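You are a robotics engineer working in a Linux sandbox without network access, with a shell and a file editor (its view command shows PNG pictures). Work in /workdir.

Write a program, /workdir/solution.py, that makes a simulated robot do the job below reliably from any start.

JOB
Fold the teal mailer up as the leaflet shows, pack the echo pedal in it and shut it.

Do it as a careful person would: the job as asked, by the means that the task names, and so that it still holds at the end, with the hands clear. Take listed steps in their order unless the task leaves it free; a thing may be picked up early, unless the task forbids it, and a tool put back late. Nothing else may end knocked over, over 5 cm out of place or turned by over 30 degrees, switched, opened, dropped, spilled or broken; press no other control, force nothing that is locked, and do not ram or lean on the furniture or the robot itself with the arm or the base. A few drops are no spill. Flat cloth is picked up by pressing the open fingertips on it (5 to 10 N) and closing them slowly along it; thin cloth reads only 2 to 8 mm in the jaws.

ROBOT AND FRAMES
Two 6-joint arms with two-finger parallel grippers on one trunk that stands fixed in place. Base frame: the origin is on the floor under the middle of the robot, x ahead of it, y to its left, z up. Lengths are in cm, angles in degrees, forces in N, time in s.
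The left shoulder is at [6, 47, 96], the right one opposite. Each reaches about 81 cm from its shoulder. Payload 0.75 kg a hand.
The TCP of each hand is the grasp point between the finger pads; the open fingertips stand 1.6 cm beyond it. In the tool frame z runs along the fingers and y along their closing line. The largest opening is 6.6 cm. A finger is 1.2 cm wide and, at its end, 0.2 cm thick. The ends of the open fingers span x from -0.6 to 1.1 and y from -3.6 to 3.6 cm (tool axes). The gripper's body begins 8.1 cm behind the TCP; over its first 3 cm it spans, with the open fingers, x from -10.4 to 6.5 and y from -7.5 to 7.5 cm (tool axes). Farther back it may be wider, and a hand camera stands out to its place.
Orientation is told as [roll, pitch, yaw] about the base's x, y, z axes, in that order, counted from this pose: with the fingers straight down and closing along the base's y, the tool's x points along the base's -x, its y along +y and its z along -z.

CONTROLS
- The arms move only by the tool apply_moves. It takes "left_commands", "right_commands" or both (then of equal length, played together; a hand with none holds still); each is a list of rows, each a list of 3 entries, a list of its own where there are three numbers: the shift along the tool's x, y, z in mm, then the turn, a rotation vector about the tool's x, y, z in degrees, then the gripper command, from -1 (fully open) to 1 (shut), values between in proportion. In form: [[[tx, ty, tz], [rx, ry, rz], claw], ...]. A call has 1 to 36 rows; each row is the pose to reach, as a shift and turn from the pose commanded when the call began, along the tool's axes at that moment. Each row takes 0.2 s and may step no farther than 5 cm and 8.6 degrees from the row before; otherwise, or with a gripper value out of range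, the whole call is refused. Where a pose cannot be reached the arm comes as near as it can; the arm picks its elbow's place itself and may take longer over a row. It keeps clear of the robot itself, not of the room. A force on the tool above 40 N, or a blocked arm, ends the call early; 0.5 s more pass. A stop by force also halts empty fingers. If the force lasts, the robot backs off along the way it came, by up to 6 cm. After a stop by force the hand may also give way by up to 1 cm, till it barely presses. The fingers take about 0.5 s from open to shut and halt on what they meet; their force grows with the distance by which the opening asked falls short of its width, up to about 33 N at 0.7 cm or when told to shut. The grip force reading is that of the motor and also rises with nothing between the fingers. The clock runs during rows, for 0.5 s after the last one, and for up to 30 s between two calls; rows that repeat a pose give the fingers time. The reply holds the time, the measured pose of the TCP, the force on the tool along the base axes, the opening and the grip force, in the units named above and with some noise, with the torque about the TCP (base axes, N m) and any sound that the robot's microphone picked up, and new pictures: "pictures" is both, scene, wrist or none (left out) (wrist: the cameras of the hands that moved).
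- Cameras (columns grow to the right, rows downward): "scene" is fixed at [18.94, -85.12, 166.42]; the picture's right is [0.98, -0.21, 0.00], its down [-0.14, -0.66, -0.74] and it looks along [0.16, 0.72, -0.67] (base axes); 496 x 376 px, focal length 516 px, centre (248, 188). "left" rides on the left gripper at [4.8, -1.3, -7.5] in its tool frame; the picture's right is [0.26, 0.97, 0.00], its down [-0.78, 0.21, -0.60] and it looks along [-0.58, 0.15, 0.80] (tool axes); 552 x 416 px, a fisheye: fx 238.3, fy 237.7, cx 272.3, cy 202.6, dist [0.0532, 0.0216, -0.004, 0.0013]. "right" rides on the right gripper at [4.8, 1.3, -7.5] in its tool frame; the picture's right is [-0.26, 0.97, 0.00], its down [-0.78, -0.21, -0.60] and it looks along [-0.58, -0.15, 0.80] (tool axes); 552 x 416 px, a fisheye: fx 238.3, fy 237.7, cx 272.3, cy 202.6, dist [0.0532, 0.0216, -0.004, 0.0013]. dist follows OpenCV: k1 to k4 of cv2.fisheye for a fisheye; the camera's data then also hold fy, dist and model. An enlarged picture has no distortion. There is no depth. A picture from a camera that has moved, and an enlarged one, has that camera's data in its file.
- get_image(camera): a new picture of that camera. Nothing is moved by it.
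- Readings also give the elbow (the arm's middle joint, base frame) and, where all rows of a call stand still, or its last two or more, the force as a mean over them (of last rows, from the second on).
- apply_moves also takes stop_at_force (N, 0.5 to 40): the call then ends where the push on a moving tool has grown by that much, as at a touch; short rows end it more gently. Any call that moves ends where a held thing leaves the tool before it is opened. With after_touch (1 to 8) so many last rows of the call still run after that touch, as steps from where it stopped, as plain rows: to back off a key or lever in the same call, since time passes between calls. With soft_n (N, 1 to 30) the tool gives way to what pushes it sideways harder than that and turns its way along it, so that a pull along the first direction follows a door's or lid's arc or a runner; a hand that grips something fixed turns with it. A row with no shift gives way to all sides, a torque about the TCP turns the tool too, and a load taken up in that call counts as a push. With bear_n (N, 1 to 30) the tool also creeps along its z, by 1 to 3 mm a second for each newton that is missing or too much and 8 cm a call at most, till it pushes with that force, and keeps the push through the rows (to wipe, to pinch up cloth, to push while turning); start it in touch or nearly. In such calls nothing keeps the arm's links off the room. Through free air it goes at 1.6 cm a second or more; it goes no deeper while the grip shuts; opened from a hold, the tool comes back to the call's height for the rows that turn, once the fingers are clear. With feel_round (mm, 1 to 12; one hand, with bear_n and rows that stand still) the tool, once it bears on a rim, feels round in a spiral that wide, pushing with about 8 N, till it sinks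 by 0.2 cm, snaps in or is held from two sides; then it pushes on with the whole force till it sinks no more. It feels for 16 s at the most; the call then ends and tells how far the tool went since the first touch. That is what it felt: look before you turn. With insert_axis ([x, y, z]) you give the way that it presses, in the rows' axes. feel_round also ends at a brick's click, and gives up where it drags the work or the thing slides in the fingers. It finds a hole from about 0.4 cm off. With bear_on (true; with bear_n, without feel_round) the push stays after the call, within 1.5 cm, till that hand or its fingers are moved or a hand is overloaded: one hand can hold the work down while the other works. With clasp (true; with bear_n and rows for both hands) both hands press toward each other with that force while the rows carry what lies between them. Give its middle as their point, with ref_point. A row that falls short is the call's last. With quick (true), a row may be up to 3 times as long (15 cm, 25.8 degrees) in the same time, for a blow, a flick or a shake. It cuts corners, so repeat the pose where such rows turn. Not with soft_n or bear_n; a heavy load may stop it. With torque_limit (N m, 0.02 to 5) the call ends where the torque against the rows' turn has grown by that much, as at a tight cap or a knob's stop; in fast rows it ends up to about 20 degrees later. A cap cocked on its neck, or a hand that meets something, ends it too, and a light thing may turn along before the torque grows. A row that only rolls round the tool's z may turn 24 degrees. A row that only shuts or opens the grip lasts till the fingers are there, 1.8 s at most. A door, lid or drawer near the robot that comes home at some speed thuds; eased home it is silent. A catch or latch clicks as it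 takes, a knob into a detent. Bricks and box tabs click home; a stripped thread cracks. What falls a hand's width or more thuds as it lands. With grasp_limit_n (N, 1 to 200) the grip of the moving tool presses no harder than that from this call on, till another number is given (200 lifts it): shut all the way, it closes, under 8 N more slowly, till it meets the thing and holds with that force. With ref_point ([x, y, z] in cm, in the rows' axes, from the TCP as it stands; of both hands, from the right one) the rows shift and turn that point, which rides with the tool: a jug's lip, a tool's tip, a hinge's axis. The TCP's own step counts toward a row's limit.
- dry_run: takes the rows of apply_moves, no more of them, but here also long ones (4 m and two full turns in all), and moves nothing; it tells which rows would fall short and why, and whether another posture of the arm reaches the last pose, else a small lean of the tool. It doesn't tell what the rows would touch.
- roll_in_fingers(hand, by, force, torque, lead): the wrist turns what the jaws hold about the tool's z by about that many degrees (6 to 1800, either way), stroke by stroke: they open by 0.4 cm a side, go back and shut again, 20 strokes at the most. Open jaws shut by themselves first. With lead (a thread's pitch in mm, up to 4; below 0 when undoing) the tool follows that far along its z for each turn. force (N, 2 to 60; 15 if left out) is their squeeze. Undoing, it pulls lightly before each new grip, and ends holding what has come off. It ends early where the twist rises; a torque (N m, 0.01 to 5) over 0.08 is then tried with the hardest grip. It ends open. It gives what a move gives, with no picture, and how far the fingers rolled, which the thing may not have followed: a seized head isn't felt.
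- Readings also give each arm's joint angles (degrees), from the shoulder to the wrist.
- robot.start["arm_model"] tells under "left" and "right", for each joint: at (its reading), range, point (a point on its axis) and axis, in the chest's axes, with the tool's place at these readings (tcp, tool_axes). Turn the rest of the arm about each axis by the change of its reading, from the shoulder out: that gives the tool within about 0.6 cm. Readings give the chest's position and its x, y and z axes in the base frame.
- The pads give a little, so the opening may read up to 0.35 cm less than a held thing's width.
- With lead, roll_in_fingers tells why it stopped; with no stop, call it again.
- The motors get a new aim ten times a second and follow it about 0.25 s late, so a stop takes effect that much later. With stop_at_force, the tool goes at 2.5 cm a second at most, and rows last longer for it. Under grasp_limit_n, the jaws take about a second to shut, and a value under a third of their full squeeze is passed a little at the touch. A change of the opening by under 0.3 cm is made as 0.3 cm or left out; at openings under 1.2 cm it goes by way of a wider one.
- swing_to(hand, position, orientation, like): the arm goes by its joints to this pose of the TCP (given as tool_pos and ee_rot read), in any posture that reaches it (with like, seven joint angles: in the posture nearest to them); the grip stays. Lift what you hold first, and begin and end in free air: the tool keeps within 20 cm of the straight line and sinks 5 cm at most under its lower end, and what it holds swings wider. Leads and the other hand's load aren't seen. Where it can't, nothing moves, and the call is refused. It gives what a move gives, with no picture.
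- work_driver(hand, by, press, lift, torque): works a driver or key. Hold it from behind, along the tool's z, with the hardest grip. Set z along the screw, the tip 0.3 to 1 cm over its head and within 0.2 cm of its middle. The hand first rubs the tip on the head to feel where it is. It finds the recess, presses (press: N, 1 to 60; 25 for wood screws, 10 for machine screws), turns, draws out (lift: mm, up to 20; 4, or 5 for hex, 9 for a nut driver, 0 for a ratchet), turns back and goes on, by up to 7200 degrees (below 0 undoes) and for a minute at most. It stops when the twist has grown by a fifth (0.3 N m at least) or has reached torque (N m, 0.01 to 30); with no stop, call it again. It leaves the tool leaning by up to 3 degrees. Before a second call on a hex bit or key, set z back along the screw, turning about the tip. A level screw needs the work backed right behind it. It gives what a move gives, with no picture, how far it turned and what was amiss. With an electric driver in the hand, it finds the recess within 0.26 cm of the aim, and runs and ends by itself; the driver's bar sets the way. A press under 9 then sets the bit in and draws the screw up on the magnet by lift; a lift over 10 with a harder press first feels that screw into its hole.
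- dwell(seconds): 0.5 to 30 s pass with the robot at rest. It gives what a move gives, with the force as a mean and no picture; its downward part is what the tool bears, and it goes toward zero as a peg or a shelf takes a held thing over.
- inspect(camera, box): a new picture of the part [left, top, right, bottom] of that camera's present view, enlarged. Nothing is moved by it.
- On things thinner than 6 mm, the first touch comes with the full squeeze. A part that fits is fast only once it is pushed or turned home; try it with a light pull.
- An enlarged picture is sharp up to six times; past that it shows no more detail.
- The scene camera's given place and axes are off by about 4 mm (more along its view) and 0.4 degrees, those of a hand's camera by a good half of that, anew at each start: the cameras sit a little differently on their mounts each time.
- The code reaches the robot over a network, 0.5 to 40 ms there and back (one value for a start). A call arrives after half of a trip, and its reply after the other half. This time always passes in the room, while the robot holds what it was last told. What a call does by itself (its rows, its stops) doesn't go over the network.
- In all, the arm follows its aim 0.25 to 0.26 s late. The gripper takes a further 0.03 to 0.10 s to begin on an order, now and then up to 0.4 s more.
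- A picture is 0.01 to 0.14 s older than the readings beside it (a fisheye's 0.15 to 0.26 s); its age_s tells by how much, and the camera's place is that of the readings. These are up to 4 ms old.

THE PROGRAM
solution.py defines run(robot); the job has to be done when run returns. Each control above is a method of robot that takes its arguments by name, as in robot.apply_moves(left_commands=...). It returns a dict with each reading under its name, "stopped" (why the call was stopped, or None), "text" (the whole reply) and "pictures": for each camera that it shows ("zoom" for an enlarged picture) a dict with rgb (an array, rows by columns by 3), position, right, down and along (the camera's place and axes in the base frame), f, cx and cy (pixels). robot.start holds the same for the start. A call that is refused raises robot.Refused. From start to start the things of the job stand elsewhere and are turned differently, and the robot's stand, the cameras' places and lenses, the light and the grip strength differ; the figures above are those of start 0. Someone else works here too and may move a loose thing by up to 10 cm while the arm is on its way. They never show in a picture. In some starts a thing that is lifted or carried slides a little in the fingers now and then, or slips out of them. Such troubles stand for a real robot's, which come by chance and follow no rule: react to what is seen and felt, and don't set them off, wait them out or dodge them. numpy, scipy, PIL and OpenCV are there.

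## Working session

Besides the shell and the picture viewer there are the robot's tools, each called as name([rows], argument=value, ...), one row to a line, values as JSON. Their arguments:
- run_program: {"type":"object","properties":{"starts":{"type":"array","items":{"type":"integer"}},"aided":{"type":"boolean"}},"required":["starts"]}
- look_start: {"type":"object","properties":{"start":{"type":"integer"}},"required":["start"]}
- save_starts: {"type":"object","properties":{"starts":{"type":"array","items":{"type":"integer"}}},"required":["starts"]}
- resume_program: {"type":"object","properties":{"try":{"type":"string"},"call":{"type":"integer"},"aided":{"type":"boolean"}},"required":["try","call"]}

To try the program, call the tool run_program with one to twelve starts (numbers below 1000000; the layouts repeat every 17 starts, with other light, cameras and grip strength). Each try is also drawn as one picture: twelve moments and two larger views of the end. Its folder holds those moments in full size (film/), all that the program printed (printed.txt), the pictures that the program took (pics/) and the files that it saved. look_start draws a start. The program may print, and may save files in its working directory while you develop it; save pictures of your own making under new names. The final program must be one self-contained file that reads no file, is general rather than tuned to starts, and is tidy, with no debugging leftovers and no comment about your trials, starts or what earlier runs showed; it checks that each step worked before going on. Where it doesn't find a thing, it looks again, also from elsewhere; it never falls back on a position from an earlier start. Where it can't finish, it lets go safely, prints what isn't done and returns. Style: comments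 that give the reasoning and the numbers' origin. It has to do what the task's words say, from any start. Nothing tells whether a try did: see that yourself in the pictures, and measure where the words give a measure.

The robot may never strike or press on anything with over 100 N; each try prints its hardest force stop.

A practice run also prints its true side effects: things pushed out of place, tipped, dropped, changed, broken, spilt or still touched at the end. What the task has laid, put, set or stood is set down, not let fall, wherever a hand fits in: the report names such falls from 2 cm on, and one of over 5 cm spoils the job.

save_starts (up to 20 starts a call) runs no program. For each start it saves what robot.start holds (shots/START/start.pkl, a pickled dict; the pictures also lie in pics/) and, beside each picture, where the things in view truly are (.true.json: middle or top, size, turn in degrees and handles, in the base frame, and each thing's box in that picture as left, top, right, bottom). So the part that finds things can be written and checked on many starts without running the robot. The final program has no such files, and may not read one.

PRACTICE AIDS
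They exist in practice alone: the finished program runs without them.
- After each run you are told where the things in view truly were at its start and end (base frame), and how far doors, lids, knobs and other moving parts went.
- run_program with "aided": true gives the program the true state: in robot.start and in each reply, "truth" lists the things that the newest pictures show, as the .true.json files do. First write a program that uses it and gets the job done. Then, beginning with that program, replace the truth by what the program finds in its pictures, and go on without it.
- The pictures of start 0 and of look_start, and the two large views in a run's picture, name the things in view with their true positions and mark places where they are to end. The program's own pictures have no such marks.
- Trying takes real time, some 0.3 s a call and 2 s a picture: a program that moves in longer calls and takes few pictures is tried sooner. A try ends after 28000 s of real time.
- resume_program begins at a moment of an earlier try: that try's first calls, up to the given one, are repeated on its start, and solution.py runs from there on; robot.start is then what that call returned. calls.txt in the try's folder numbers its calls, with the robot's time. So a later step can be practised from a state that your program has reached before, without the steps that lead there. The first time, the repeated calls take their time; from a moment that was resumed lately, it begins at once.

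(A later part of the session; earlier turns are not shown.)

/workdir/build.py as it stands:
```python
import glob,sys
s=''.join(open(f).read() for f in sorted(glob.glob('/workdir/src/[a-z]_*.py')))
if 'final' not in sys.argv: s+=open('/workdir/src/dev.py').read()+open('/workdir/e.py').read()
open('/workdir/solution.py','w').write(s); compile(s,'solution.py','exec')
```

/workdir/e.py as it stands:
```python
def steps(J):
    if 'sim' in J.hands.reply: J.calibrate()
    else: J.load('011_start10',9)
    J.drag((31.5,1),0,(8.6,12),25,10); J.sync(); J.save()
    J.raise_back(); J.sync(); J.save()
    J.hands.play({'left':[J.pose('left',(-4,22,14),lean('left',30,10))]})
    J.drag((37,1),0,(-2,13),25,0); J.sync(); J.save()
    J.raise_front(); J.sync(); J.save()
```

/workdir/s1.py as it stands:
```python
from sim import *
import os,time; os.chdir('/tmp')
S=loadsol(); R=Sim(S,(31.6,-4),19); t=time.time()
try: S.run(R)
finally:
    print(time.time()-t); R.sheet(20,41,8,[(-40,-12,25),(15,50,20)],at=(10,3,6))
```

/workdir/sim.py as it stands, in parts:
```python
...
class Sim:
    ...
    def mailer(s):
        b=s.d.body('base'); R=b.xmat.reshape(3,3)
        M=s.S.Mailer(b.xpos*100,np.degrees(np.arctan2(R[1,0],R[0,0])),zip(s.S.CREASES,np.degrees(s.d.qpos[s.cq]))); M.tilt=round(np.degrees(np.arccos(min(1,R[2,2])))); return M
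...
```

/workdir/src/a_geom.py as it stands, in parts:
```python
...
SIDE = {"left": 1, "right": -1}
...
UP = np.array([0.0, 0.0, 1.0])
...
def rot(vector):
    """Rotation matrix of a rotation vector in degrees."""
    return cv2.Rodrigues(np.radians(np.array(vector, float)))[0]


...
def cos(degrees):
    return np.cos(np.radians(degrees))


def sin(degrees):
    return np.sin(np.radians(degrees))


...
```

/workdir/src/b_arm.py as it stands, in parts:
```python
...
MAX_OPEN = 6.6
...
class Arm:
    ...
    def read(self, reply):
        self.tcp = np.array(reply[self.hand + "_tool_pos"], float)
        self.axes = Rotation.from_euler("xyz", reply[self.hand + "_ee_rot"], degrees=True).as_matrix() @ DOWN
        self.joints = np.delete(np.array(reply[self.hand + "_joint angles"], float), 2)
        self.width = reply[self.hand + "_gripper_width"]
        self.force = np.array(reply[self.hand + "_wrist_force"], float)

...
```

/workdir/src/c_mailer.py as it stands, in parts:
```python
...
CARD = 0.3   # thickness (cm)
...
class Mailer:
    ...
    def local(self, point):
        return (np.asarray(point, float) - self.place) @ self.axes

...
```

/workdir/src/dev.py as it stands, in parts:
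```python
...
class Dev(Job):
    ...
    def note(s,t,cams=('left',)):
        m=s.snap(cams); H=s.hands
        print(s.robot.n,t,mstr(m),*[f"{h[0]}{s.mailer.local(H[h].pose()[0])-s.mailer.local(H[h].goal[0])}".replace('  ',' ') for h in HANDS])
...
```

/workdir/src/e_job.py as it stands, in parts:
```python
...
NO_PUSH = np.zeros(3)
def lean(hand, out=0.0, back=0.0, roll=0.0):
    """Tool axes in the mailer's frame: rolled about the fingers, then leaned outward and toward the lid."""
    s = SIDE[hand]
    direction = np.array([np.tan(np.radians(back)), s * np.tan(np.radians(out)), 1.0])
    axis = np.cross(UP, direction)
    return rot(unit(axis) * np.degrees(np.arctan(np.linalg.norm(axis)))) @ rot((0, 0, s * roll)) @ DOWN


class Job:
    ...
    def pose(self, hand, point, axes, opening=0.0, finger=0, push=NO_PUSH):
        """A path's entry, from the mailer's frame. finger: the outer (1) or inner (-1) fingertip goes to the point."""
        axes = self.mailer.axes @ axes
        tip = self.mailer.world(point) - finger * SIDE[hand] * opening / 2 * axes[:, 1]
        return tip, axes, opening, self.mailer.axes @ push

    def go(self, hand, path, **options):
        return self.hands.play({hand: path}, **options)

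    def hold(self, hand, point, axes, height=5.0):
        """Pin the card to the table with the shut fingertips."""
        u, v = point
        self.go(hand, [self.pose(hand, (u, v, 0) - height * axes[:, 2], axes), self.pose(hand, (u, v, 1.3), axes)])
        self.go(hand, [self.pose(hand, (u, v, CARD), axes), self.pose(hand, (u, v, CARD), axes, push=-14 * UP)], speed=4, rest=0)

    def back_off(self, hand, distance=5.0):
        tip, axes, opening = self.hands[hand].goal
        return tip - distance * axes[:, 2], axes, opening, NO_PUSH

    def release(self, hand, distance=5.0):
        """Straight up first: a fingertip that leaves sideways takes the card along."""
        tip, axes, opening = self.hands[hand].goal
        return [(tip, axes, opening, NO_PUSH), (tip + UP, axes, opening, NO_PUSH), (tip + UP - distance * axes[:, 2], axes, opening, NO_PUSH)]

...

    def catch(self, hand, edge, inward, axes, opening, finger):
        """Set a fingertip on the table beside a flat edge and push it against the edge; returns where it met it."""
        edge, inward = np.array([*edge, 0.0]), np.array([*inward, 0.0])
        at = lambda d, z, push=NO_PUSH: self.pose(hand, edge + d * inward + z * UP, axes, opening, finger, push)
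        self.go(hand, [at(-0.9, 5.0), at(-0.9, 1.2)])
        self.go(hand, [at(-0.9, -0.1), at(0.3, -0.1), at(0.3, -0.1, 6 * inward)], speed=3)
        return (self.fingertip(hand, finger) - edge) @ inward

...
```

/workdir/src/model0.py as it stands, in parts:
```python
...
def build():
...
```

View /workdir/m1.png

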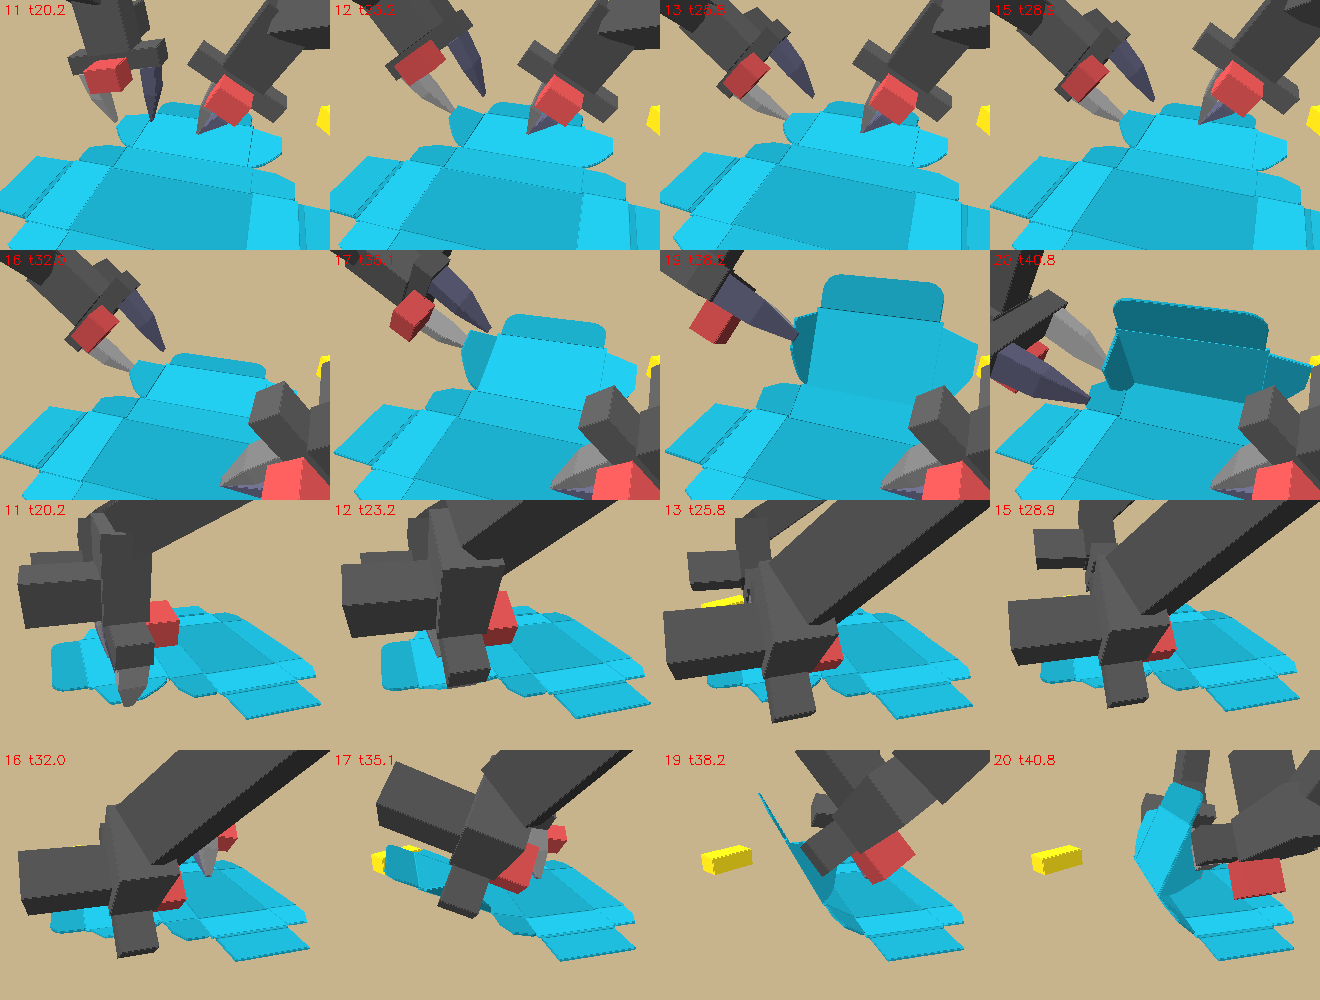

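```bash
cd /workdir && python3 - <<'EOF'
s=open('src/e_job.py').read()
a=s.index('    def catch(')
s=s[:a]+'''    def prise(self, hand, edge, inward, length, axes, finger, to=60.0):
        """Lift a flat panel by its cut edge: a fingertip pushes on the edge and friction takes it up the arc.

        axes(angle) gives the tool's axes along the way.
        """
        edge, inward = np.array([*edge, 0.0]), np.array([*inward, 0.0])
        at = lambda d, z, push=NO_PUSH: self.pose(hand, edge + d * inward + z * UP, axes(0), MAX_OPEN, finger, push)
        self.go(hand, [at(-0.9, 5.0), at(-0.9, 1.2)])
        self.go(hand, [at(-0.9, -0.1), at(0.3, -0.1), at(0.3, -0.1, 7 * inward)], speed=3)
        met = (self.fingertip(hand, finger) - edge) @ inward
        self.note(f"at edge {met:.2f}")
        hinge, path = edge + (length + met) * inward + CARD / 2 * UP, []
        for angle in np.linspace(0, to, 9)[1:]:
            radial = sin(angle) * UP - cos(angle) * inward
            path.append(self.pose(hand, hinge + (length - 0.3) * radial, axes(angle), MAX_OPEN, finger, -7 * radial))
        self.go(hand, path[:4], speed=4)
        self.note("half")
        self.go(hand, path[4:], speed=4)
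        self.note("up")
        self.go(hand, [self.pose(hand, hinge + (length + 1.5) * radial - inward, axes(to), MAX_OPEN, finger)])
        self.note("off")

    def fingertip(self, hand, finger=0):
        tip, axes = self.hands[hand].pose()
        return self.mailer.local(tip + finger * SIDE[hand] * self.hands[hand].width / 2 * axes[:, 1])

    def raise_back(self, to=118.0):
        hand, other = "left", "right"
        self.hold(other, (18.5, 0.0), lean(other, 30, 0))
        self.prise(hand, (18.5, 13.33), (0, -1), 4.63, lambda a: lean(hand, 12 + 0.4 * a), 1)
        self.go(other, self.release(other, 3))
        self.hold(other, (-2.0, -7.0), lean(other, 48, -15), 3)
        self.go(hand, [self.pose(hand, (18.5, v, z), lean(hand, 48), MAX_OPEN, 1) for v, z in ((15, 3), (14.5, 0.7), (10.2, 0.6))], speed=6)
        self.note("under")
        path = []
        for a in [*range(4, int(to), 8), to]:
            f = min(a / 45, 1)
            point = (5.9, 0, 0.15) + rot((0, -a, 0)) @ (np.interp(a, (45, 100), (12.6, 9.5)), 10.2 - 3.2 * f, 0.45 - 0.6 * f)
            path.append(self.pose(hand, point, lean(hand, 48 + 17 * f, 0, -min(a, 90)), MAX_OPEN, 1))
        for k in (4, 8, 12, 16):
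            self.go(hand, path[k - 4:k], speed=8)
            self.note("lid")
        for k in (-3, -5):
            self.go(hand, path[k:k + 2][::-1], speed=8)
            self.note("lid back")
        self.go(hand, [self.back_off(hand, 12)])
        self.go(other, self.release(other))
        self.note("done")

    def raise_front(self, to=114.0):
        hand, other = "left", "right"
        self.hold(other, (0.0, -2.5), lean(other, 48, -15))
        self.go(hand, [self.pose(hand, (-8, 15, 14), lean(hand, 15, 0, -45), MAX_OPEN)])
        self.prise(hand, (-11.38, 2.5), (1, 0), 5.48, lambda a: lean(hand, 0, -8 - 0.2 * a, -90), -1)
        axes, path = lean(hand, 0, -15, -90), []
        path = [self.pose(hand, (-12, 2.5, z), axes, MAX_OPEN, -1) for z in (5, 2.2)]
        for a in [*range(40, int(to), 8), to]:
            radial, normal = np.array([-cos(a), 0, sin(a)]), np.array([sin(a), 0, cos(a)])
            path.append(self.pose(hand, (-5.9, 2.5, 0.15) + 4.0 * radial - np.interp(a, (40, 90), (1.0, 0.2)) * normal, axes,
                                  np.interp(a, (40, 80), (MAX_OPEN, 5)), -1))
        for k in (5, 10, 15):
            self.go(hand, path[k - 5:k], speed=5)
            self.note("front")
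        self.go(hand, [path[-3], path[-5], self.pose(hand, (-8, 2.5, 9), path[-1][1], 4, -1)], speed=6)
        self.note("done")
'''
open('src/e_job.py','w').write(s)
EOF
python3 build.py && python3 s1.py | tail -n +8 | sed 's/r.f[+-]|\(base\|lid\):[0-9]* \?//g' | grep -v '^ *\[[0-9]* t[0-9]*\] *$'
```

```text
7 sync [31.62 1.12 h0.4] 
   [11 t22] l.f+|table:5 l.f+|left_wing:9
11 at edge 0.10 [31.65 1.07 h0.3] l.wg2 l[0.21 0.19 0.38] r[ 0.01 -0.11 -0. ]
   [12 t24] l.f+|left_wing:8
12 half [31.64 0.99 h0.4] l.wg23 l[ 0.14 0.42 -0.37] r[ 0.02 -0.12 -0. ]
   [13 t25] l.f+|left_wing:12
13 up [31.65 0.95 h0.3] l.wg49 l[ 0.23 0.67 -0.26] r[ 0.04 -0.14 -0. ]
   [14 t27] l.f+|left_wing:9
14 off [31.65 0.94 h0.3] l.wg25 l[ 0.01 0.  -0.11] r[ 0.04 -0.14 -0. ]
18 under [31.66 0.95 h0.3] l.wg29 l[ 0.01 0.1 -0.01] r[ 0.03 -0.07 0.11]
   [19 t39] l.f+|left_wing:2
19 lid [31.93 0.79 h-1.5] back19 lid13 l.wg31 l[ 0.39 0.42 -0.2 ] r[ 0.09 -0.1  0.11]
   [20 t41] l.f+|left_wing:4
20 lid [32.34 0.50 h-4.4] back41 lid37 l.wg34 l[0.8 0.54 0.06] r[ 0.16 -0.14 0.11]
   [21 t43] l.f+|left_wing:4
21 lid [32.45 0.37 h-5.3] back61 lid71 l.wg25 l[ 0.45 0.27 -0.08] r[ 0.16 -0.14 0.11]
   [22 t45] l.f+|left_wing:2 l.f+|lid:4 r.rail|right_wing:3
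22 lid [32.21 0.47 h-3.9] back75 lid82 l.wg25 r.wg-18 l[0.78 0.22 0.06] r[ 0.06 -0.08 0.11]
   [23 t46] l.f+|lid:3 r.rail|right_wing:2
23 lid back [32.20 0.47 h-3.9] back69 lid81 l.wg25 l[0.07 0.04 0.04] r[ 0.05 -0.08 0.11]
   [24 t48] l.f+|lid:1
24 lid back [32.20 0.47 h-3.9] back59 lid72 l.wg25 l[-0.  -0.07 0.27] r[ 0.05 -0.07 0.11]
   [25 t50] l.f+|lid:1 l.f+|left_wing:0
26 done [32.21 0.48 h-3.8] back51 lid59 l.wg25 l[ 0.04 -0.07 -0.08] r[ 0.01 0.08 -0.07]
26 sync [32.21 0.48 h-3.8] back51 lid59 l.wg25
   [30 t61] l.f+|left_outer:1 l.f-|left_outer:1 r.f+|right_outer:0 r.f-|right_outer:1
   [31 t63] l.f+|left_outer:2 l.f-|left_outer:2 r.f+|right_outer:2 r.f-|right_outer:3
   [32 t65] l.f+|left_outer:0
32 sync [36.57 0.92 h-1.0] back51 lid59 l.wg25
   [33 t67] r.dummy|right_wing:1
   [34 t69] r.dummy|right_wing:3 
   [35 t71] r.dummy|right_wing:3
   [36 t74] r.dummy|right_wing:3
   [37 t76] r.dummy|right_wing:3 l.f-|table:8 l.f-|front:7
37 at edge 0.34 [37.01 2.23 h1.7] front1 back36 lid74 l.wg25 r.wg17 l[ 0.06 -0.03 0.28] r[ 0.28 -0.18 0.12]
   [38 t78] l.f-|front:7 r.dummy|right_wing:3
38 half [37.26 2.22 h0.9] front23 back36 lid73 l.wg25 r.wg18 l[-0.23 0.11 -0.39] r[ 0.38 -0.25 0.11]
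   [39 t80] l.f-|front:8 r.dummy|right_wing:3
39 up [37.29 2.24 h0.9] front14 back36 lid73 l.wg25 r.wg17 l[ 0.21 0.57 -0.73] r[ 0.39 -0.25 0.11]
   [40 t81] r.dummy|right_wing:3
40 off [37.29 2.25 h1.0] front14 back36 lid73 l.wg25 r.wg17 l[ 0.05 -0.01 -0.07] r[ 0.38 -0.24 0.11]
   [41 t84] r.dummy|right_wing:3
41 front [37.28 2.29 h1.2] front14 back37 lid73 l.wg25 r.wg16 l[-0.02 0.  -0.03] r[ 0.36 -0.23 0.11]
   [42 t86] r.dummy|right_wing:3
42 front [37.28 2.31 h1.3] front14 back37 lid73 l.wg25 r.wg16 l[-0.03 0.01 0. ] r[ 0.34 -0.22 0.11]
   [43 t87] r.dummy|right_wing:3
43 front [37.28 2.33 h1.4] front14 back37 lid73 l.wg25 r.wg16 l[ 0.01 -0.02 0.02] r[ 0.34 -0.22 0.11]
   [44 t90] r.dummy|right_wing:3
44 done [37.27 2.36 h1.5] front14 back38 lid73 l.wg25 r.wg15 l[ 0.03 -0.01 -0.06] r[ 0.32 -0.21 0.11]
44 sync [37.27 2.36 h1.5] front14 back38 lid73 l.wg25 r.wg15
24.052505254745483
```

```bash
cd /workdir && python3 - <<'EOF'
s=open('src/e_job.py').read()
a=s.index('    def raise_back(')
s=s[:a]+'''    def raise_back(self, to=117.0):
        hand, other = "left", "right"
        self.hold(other, (18.5, 0.0), lean(other, 30, 0))
        self.prise(hand, (18.5, 13.33), (0, -1), 4.63, lambda a: lean(hand, 12 + 0.5 * a), 1, 68)
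        self.go(other, self.release(other, 3))
        self.hold(other, (-2.0, -7.0), lean(other, 48, -15), 3)
        self.go(hand, [self.pose(hand, (14.3, v, z), lean(hand, 57), MAX_OPEN, 1) for v, z in ((14.5, 4), (13.5, 0.7), (10.0, 0.6))], speed=6)
        self.note("under")
        path = []
        for a in [*range(4, int(to), 8), to]:
            f = min(a / 20, 1)
            point = (5.9, 0, 0.15) + rot((0, -a, 0)) @ (8.4, 10.0 - 2.7 * f, 0.45 - 0.6 * f)
            path.append(self.pose(hand, point, lean(hand, np.interp(a, (0, 30), (57, 68)), 0, np.interp(a, (45, 115), (0, -80))), MAX_OPEN, 1))
        for k in (4, 8, 12, 16):
            self.go(hand, path[k - 4:k], speed=8)
            self.note("lid")
        for k in (-3, -5):
            self.go(hand, path[k:k + 2][::-1], speed=8)
            self.note("lid back")
        self.go(hand, [self.back_off(hand, 10)])
        self.go(other, self.release(other))
        self.note("done")

    def raise_front(self, to=114.0):
        hand, other = "left", "right"
        self.hold(other, (0.0, -2.5), lean(other, 50, -18))
        self.go(hand, [self.pose(hand, (-8, 15, 14), lean(hand, 15, 0, -45), MAX_OPEN)])
        self.prise(hand, (-11.38, 2.5), (1, 0), 5.48, lambda a: lean(hand, 0, -8 - 0.2 * a, -90), -1, 48)
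        axes = lean(hand, 0, -12, -90)
        path = [self.pose(hand, (-12.3, 2.5, z), axes, MAX_OPEN, -1) for z in (4, 0.5)]
        for a in [*range(18, int(to), 8), to]:
            radial, normal = np.array([-cos(a), 0, sin(a)]), np.array([sin(a), 0, cos(a)])
            depth = 1.3 * (np.array([cos(72), 0, -sin(72)]) if a < 72 else -radial)
            push = -np.interp(a, (40, 60), (5, 0)) * radial
            path.append(self.pose(hand, (-5.9, 2.5, 0.15) + 5.48 * radial - 0.15 * normal + depth, axes,
                                  np.interp(a, (40, 80), (MAX_OPEN, 5)), -1, push))
        for k in (5, 10, 15):
            self.go(hand, path[k - 5:k], speed=5)
            self.note("front")
        self.go(hand, [path[-3], path[-5], self.pose(hand, (-8, 2.5, 9), path[-1][1], 4, -1)], speed=6)
        self.note("done")
'''
open('src/e_job.py','w').write(s)
EOF
cat > ls.sh <<'EOF'
cd /workdir; python3 build.py && python3 s1.py "$@" | sed 's/[lr].f[+-]|base:[0-9]* \?//g' | grep -v '^ *\[[0-9]* t[0-9]*\] *$'
EOF
sh ls.sh | tail -n +9
```

```text
   [12 t24] r.f+|lid:7 r.f-|lid:7 l.f+|left_wing:8
12 half [31.64 0.96 h0.4] l.wg26 l[ 0.13 0.45 -0.39] r[ 0.02 -0.12 -0. ]
   [13 t26] r.f+|lid:9 r.f-|lid:10 l.f+|left_wing:21
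13 up [31.69 0.93 h0.1] l.wg48 l[ 0.43 1.18 -0.57] r[ 0.09 -0.19 -0. ]
   [14 t27] r.f+|lid:9 r.f-|lid:10 l.f+|left_wing:14
14 off [31.69 0.93 h0.1] l.wg24 l[ 0.01 -0.03 -0.08] r[ 0.09 -0.19 -0. ]
   [15 t29] r.f+|lid:7 r.f-|lid:7
18 under [31.70 0.94 h0.1] l.wg24 l[-0.02 0.06 0.01] r[ 0.03 -0.07 0.11]
   [19 t39] l.f+|left_wing:2 l.f+|lid:3
19 lid [32.00 0.75 h-1.8] back26 lid6 l.wg24 l[ 0.51 0.56 -0.32] r[ 0.1 -0.11 0.11]
   [20 t41] l.f+|lid:3 l.f+|left_wing:2
20 lid [32.08 0.66 h-2.5] back63 lid7 l.wg24 l[ 0.46 0.42 -0.23] r[ 0.11 -0.11 0.11]
   [21 t43] l.f+|lid:3 l.f+|left_wing:1
21 lid [32.11 0.60 h-2.9] back96 lid8 l.wg24 l[ 0.47 0.4 -0.3 ] r[ 0.1 -0.1  0.12]
   [22 t46] l.f+|lid:4 r.rail|right_wing:0
22 lid [31.99 0.64 h-2.3] back119 lid3 l.wg24 r.wg-3 l[0.48 0.12 0.21] r[ 0.06 -0.08 0.11]
   [23 t47] l.f+|lid:2 r.rail|right_wing:0
23 lid back [31.99 0.64 h-2.2] back112 lid7 l.wg24 l[0.1 0.05 0.02] r[ 0.05 -0.08 0.11]
   [24 t49] l.f+|lid:1
24 lid back [31.98 0.64 h-2.2] back99 lid2 l.wg24 l[-0.02 0.01 0.01] r[ 0.05 -0.08 0.11]
26 done [31.99 0.64 h-2.2] back96 l.wg24 l[ 0.04 -0.07 -0.06] r[ 0.01 0.08 -0.07]
26 sync [31.99 0.64 h-2.2] back96 l.wg24
   [30 t61] l.f+|left_outer:1 l.f-|left_outer:0 r.f+|right_outer:0 r.f-|right_outer:0
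   [31 t63] l.f+|left_outer:2 l.f-|left_outer:2 r.f+|right_outer:2 r.f-|right_outer:3
   [32 t65] l.f+|left_outer:0 r.f-|right_outer:0
32 sync [36.51 0.94 h-0.6] back96 l.wg24
   [37 t76] l.f-|table:8 l.f-|front:7 r.dummy|right_wing:1
37 at edge 0.38 [36.95 2.69 h1.4] back95 l.wg24 l[0.1 0.01 0.26] r[ 0.18 -0.14 0.13]
   [38 t78] l.f-|front:7 r.dummy|right_wing:3
38 half [37.25 2.63 h0.4] front19 back95 l.wg24 r.wg1 l[-0.1  0.14 -0.32] r[ 0.33 -0.24 0.12]
   [39 t80] l.f-|front:7 r.dummy|right_wing:3
39 up [37.29 2.64 h0.4] front11 back95 l.wg24 l[ 0.46 0.58 -0.52] r[ 0.32 -0.24 0.12]
   [40 t81] r.dummy|right_wing:1
40 off [37.28 2.65 h0.4] front11 back95 l.wg24 l[ 0.06 -0.01 -0.06] r[ 0.31 -0.23 0.12]
   [41 t84] r.dummy|right_wing:1 l.f-|front:3
41 front [37.30 2.67 h0.4] front23 back95 l.wg24 l[ 0.08 0.26 -0.35] r[ 0.29 -0.22 0.12]
   [42 t86] l.f-|front:7 r.dummy|right_wing:4 r.cam|right_front_ear:11
42 front [37.82 2.44 h-1.5] front47 back93 lid-1 l.wg24 r.fe-4 r.wg5 l[-1.02 0.15 -0.74] r[ 0.67 -0.44 0.13]
   [43 t88] l.f-|front:13 r.cam|right_front_ear:16 r.dummy|right_wing:6
43 front [39.02 1.78 h-5.5] front57 back89 lid-3 l.wg24 r.fe-7 r.wg9 l[-1.77 -0.32 -0.31] r[ 1.78 -1.16 0.13]
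   [44 t90] l.f-|front:10 r.cam|right_front_ear:15 r.dummy|right_wing:6
44 done [38.63 2.13 h-5.3] front33 back87 lid-5 l.wg24 r.wg18 l[ 0.05 -0.05 -0.02] r[ 1.24 -0.8  0.12]
44 sync [38.63 2.13 h-5.3] front33 back87 lid-5 l.wg24 r.wg18
36.89103937149048
```

```bash
cd /workdir && ls && cat src/a_geom.py src/b_arm.py
```

```text
build.py
cal.pkl
cal1.py
cal2.py
cal3.py
cal4.py
cal5.py
e.py
geo.py
ls.sh
m1.png
m2.png
pics
runs
s1.py
s2.py
shots
sim.py
solution.py
src
start0
t1.py
t2.py
tl.py
import cv2
import numpy as np
from scipy.spatial.transform import Rotation

HANDS = ("left", "right")
SIDE = {"left": 1, "right": -1}
OTHER = {"left": "right", "right": "left"}
UP = np.array([0.0, 0.0, 1.0])


class GiveUp(Exception):
    """A step could not be done; the text says what is left undone."""


# ----------------------------------------------------------------------------- geometry

def rot(vector):
    """Rotation matrix of a rotation vector in degrees."""
    return cv2.Rodrigues(np.radians(np.array(vector, float)))[0]


def rotvec(matrix):
    return Rotation.from_matrix(matrix).as_rotvec(degrees=True)


def unit(vector):
    vector = np.array(vector, float)
    return vector / (np.linalg.norm(vector, axis=-1, keepdims=True) + 1e-12)


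def cos(degrees):
    return np.cos(np.radians(degrees))


def sin(degrees):
    return np.sin(np.radians(degrees))


def wrap(degrees, period=360.0):
    return (degrees + period / 2) % period - period / 2


def inside(polygon, points):
    """Which of the 2-D points lie in the polygon (even-odd rule)."""
    a, b = polygon, np.roll(polygon, -1, 0)
    x, y = points[:, :1], points[:, 1:2]
    cut = (b[:, 0] - a[:, 0]) * (y - a[:, 1]) / (b[:, 1] - a[:, 1] + 1e-12) + a[:, 0]
    return (((a[:, 1] > y) != (b[:, 1] > y)) & (x < cut)).sum(1) % 2 == 1


# ----------------------------------------------------------------------------- arms

# Link sizes (cm) as robot.start["arm_model"] gives them: the elbow stands 30 cm up and 6 cm ahead of the shoulder.
UPPER_ARM, FOREARM, WRIST_TO_TCP = np.array([6.0, 0.0, 30.0]), 30.0, 19.96
DOWN = np.diag([-1.0, 1.0, -1.0])                       # tool axes at roll = pitch = yaw = 0
FLANGE = np.array([[0.0, 0, 1], [0, 1, 0], [-1, 0, 0]])  # tool axes in the last link's frame
TIP = np.array([0.25, 0.0, 1.6])                        # midway between the fingertips, in the tool frame
MAX_OPEN = 6.6
# A joint stops short of its command by its friction, and the shoulder also sags (degrees, command against reading).
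FRICTION = np.array([0.14, 1.05, 0.35, 0.2, 0.17, 0.2])
SAG = np.array([0.0, 1.2, 0.2, 0.0, 0.15, 0.0])
STIFFNESS = np.array([2.5, 4.0, 6.5, 1.25, 2.3, 0.3])    # N m per degree


class Arm:
    """One arm's kinematics. Poses are true ones (fingertip place, tool axes): the joints' offsets are added in."""

    def __init__(self, hand, reply):
        self.hand, self.side = hand, SIDE[hand]
        self.shoulder = np.round(np.array(reply["chest position"]) + reply["arm_model"][hand]["point"][1], 1)
        self.offset = np.zeros(6)   # true joint angle minus its reading
        self.mount = np.zeros(6)    # the camera's shift and turn on its mount, in tool axes
        self.friction, self.sag = FRICTION.copy(), SAG.copy()
        self.read(reply)
        self.command = self.read_pose()   # the TCP pose that the robot was last told
        self.goal = self.pose() + (self.width,)
        self.push = np.zeros(3)

    def read(self, reply):
        self.tcp = np.array(reply[self.hand + "_tool_pos"], float)
        self.axes = Rotation.from_euler("xyz", reply[self.hand + "_ee_rot"], degrees=True).as_matrix() @ DOWN
        self.joints = np.delete(np.array(reply[self.hand + "_joint angles"], float), 2)
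        self.width = reply[self.hand + "_gripper_width"]
        self.force = np.array(reply[self.hand + "_wrist_force"], float)

    def read_pose(self):
        return self.tcp.copy(), self.axes.copy()

    def chain(self, q):
        """TCP, tool axes, and each joint's point and axis at the joint angles q."""
        s = self.side
        turns = [(0, 0, -s * q[0]), (0, q[1], 0), (0, q[2] - 90, 0), (-s * q[3], 0, 0), (0, q[4], 0), (-s * q[5], 0, 0)]
        local = [(0, 0, -s), (0, 1, 0), (0, 1, 0), (-s, 0, 0), (0, 1, 0), (-s, 0, 0)]
        links = {1: UPPER_ARM, 3: (FOREARM, 0, 0), 5: (WRIST_TO_TCP, 0, 0)}
        p, frame, points, axes = self.shoulder, np.eye(3), [], []
        for j in range(6):
            points.append(p)
            axes.append(frame @ local[j])
            frame = frame @ rot(turns[j])
            p = p + frame @ links.get(j, (0, 0, 0))
        return p, frame @ FLANGE, np.array(points), np.array(axes)

    def jacobian(self, q, point):
        """Shift (cm) of a point that rides with the tool, and the tool's turn, per degree of each joint."""
        _, _, points, axes = self.chain(q)
        return np.vstack([np.radians(np.cross(axes, point - points)).T, axes.T])

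    def solve(self, tip, axes):
        """Joint angles (elbow up) that put the fingertips there, and how far the wrist is short of full stretch."""
        wrist = tip - axes @ TIP - WRIST_TO_TCP * axes[:, 2] - self.shoulder
        upper, crank = np.linalg.norm(UPPER_ARM), np.degrees(np.arctan2(UPPER_ARM[0], UPPER_ARM[2]))
        slack = upper + FOREARM - np.linalg.norm(wrist)
        d = upper + FOREARM - max(slack, 0.2)
        heading = np.degrees(np.arctan2(wrist[1], wrist[0]))
        rise = np.degrees(np.arctan2(wrist[2], np.hypot(wrist[0], wrist[1])))
        lift = 90 - crank - rise - np.degrees(np.arccos((upper ** 2 + d ** 2 - FOREARM ** 2) / (2 * upper * d)))
        elbow = 180 + crank - np.degrees(np.arccos((upper ** 2 + FOREARM ** 2 - d ** 2) / (2 * upper * FOREARM)))
        forearm = rot((0, 0, heading)) @ rot((0, lift + elbow - 90, 0))
        a, b, c = Rotation.from_matrix(forearm.T @ axes @ FLANGE.T).as_euler("XYX", degrees=True)
        return np.array([-self.side * heading, lift, elbow, -self.side * a, b, -self.side * c]), slack

    def correction(self, joints):
        """The rigid motion (turn, shift) that takes the tool as read to the tool as it truly is."""
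        p, axes = self.chain(joints)[:2]
        true_p, true_axes = self.chain(joints + self.offset)[:2]
        turn = true_axes @ axes.T
        return turn, true_p - turn @ p

    def pose(self):
        turn, shift = self.correction(self.joints)
        return turn @ (self.tcp + self.axes @ TIP) + shift, turn @ self.axes


class Hands:
    """Plays paths of true fingertip poses on one or both arms."""

    def __init__(self, robot):
        self.robot = robot
        self.arms = {hand: Arm(hand, robot.start) for hand in HANDS}
        self.reply = robot.start

    def __getitem__(self, hand):
        return self.arms[hand]

    def take(self, reply):
        self.reply = reply
        for arm in self.arms.values():
            arm.read(reply)

    def swing(self, hand, tip, axes):
        """Go by swing_to, which also tells exactly what pose is commanded."""
        arm = self[hand]
        q = arm.solve(tip, axes)[0] - arm.offset - arm.sag
        p, told = arm.chain(q)[:2]
        angles = Rotation.from_matrix(told @ DOWN).as_euler("xyz", degrees=True)
        self.take(self.robot.swing_to(hand=hand, position=p.tolist(), orientation=angles.tolist(),
                                      like=np.insert(q, 2, 0).tolist()))
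        arm.command, arm.goal, arm.push = (p, told), (tip, axes, arm.goal[2]), np.zeros(3)

    def play(self, paths, speed=12.0, turn_speed=35.0, rest=1, pictures=None, **options):
        """paths: hand -> list of (tip, axes, opening, push in N), played together. Returns False after a stop."""
        rows = self.spread(paths, 0.2 * speed, 0.2 * turn_speed)
        commands = {hand: self.commands(self[hand], rows[hand], rest) for hand in paths}
        queue = list(zip(*commands.values()))
        told = [self[hand].command for hand in paths]
        queue = within_limits(told, queue)
        for first in range(0, len(queue), 36):
            part, arguments = queue[first:first + 36], dict(options)
            for k, hand in enumerate(paths):
                p0, axes0 = self[hand].command
                arguments[hand + "_commands"] = [
                    [(10 * axes0.T @ (row[k][0] - p0)).tolist(), rotvec(axes0.T @ row[k][1]).tolist(),
                     float(np.clip(1 - 2 * row[k][2] / MAX_OPEN, -1, 1))] for row in part]
            if pictures and first + 36 >= len(queue):
                arguments["pictures"] = pictures
            self.take(self.robot.apply_moves(**arguments))
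            for k, hand in enumerate(paths):
                self[hand].command = part[-1][k][:2]
            if self.reply["stopped"]:
                # A stop leaves the measured pose as the commanded one.
                for arm in self.arms.values():
                    arm.command, arm.goal, arm.push = arm.read_pose(), arm.pose() + (arm.goal[2],), np.zeros(3)
                return False
        for hand in paths:
            self[hand].goal, self[hand].push = rows[hand][-1][:3], rows[hand][-1][3]
        return True

    def spread(self, paths, step, turn_step):
        """Fill the paths in with rows no farther apart than step (cm) and turn_step (degrees)."""
        rows = {hand: [self[hand].goal + (self[hand].push,)] for hand in paths}
        for points in zip(*paths.values()):
            legs = {hand: (rows[hand][-1], point) for hand, point in zip(paths, points)}
            count = max(max(np.linalg.norm(b[0] - a[0]) / step, np.linalg.norm(rotvec(a[1].T @ b[1])) / turn_step,
                            abs(b[2] - a[2]) / 2.5, np.linalg.norm(b[3] - a[3]) / 6, 1) for a, b in legs.values())
            count = int(np.ceil(count - 1e-6))
            for hand, (a, b) in legs.items():
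                turn = rotvec(a[1].T @ b[1])
                for f in np.arange(1, count + 1) / count:
                    rows[hand].append((a[0] + f * (b[0] - a[0]), a[1] @ rot(f * turn), a[2] + f * (b[2] - a[2]),
                                       a[3] + f * (b[3] - a[3])))
        return rows

    @staticmethod
    def commands(arm, rows, rest):
        """TCP commands for the rows: each joint is led by its friction while it moves, and by the push asked for."""
        q = np.array([arm.solve(tip, axes)[0] for tip, axes, _, _ in rows])
        give = np.array([0.573 * arm.jacobian(a, row[0])[:3].T @ row[3] / STIFFNESS for a, row in zip(q, rows)])
        way = np.tanh(np.diff(q + give, axis=0) / 0.06)
        aims = q[1:] + give[1:] - arm.offset - arm.sag
        # The last lead is kept till the joints have arrived and then dropped, or they would creep on past the goal.
        aims = np.vstack([aims + way * arm.friction] + [aims[-1] + way[-1] * arm.friction] * rest + [aims[-1]])
        widths = [row[2] for row in rows[1:]] + [rows[-1][2]] * (rest + 1)
        arm.last = q[-1] - arm.offset, way[-1]
        return [arm.chain(aim)[:2] + (width,) for aim, width in zip(aims, widths)]


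def within_limits(told, queue):
    """Split any row that would step farther than a row may (5 cm, 8.6 degrees)."""
    result = []
    for row in queue:
        count = int(np.ceil(max(max(np.linalg.norm(b[0] - a[0]) / 4.9, np.linalg.norm(rotvec(a[1].T @ b[1])) / 8.5, 1)
                                for a, b in zip(told, row))))
        for f in np.arange(1, count + 1) / count:
            result.append([(a[0] + f * (b[0] - a[0]), a[1] @ rot(f * rotvec(a[1].T @ b[1])), b[2])
                           for a, b in zip(told, row)])
        told = row
    return result
```

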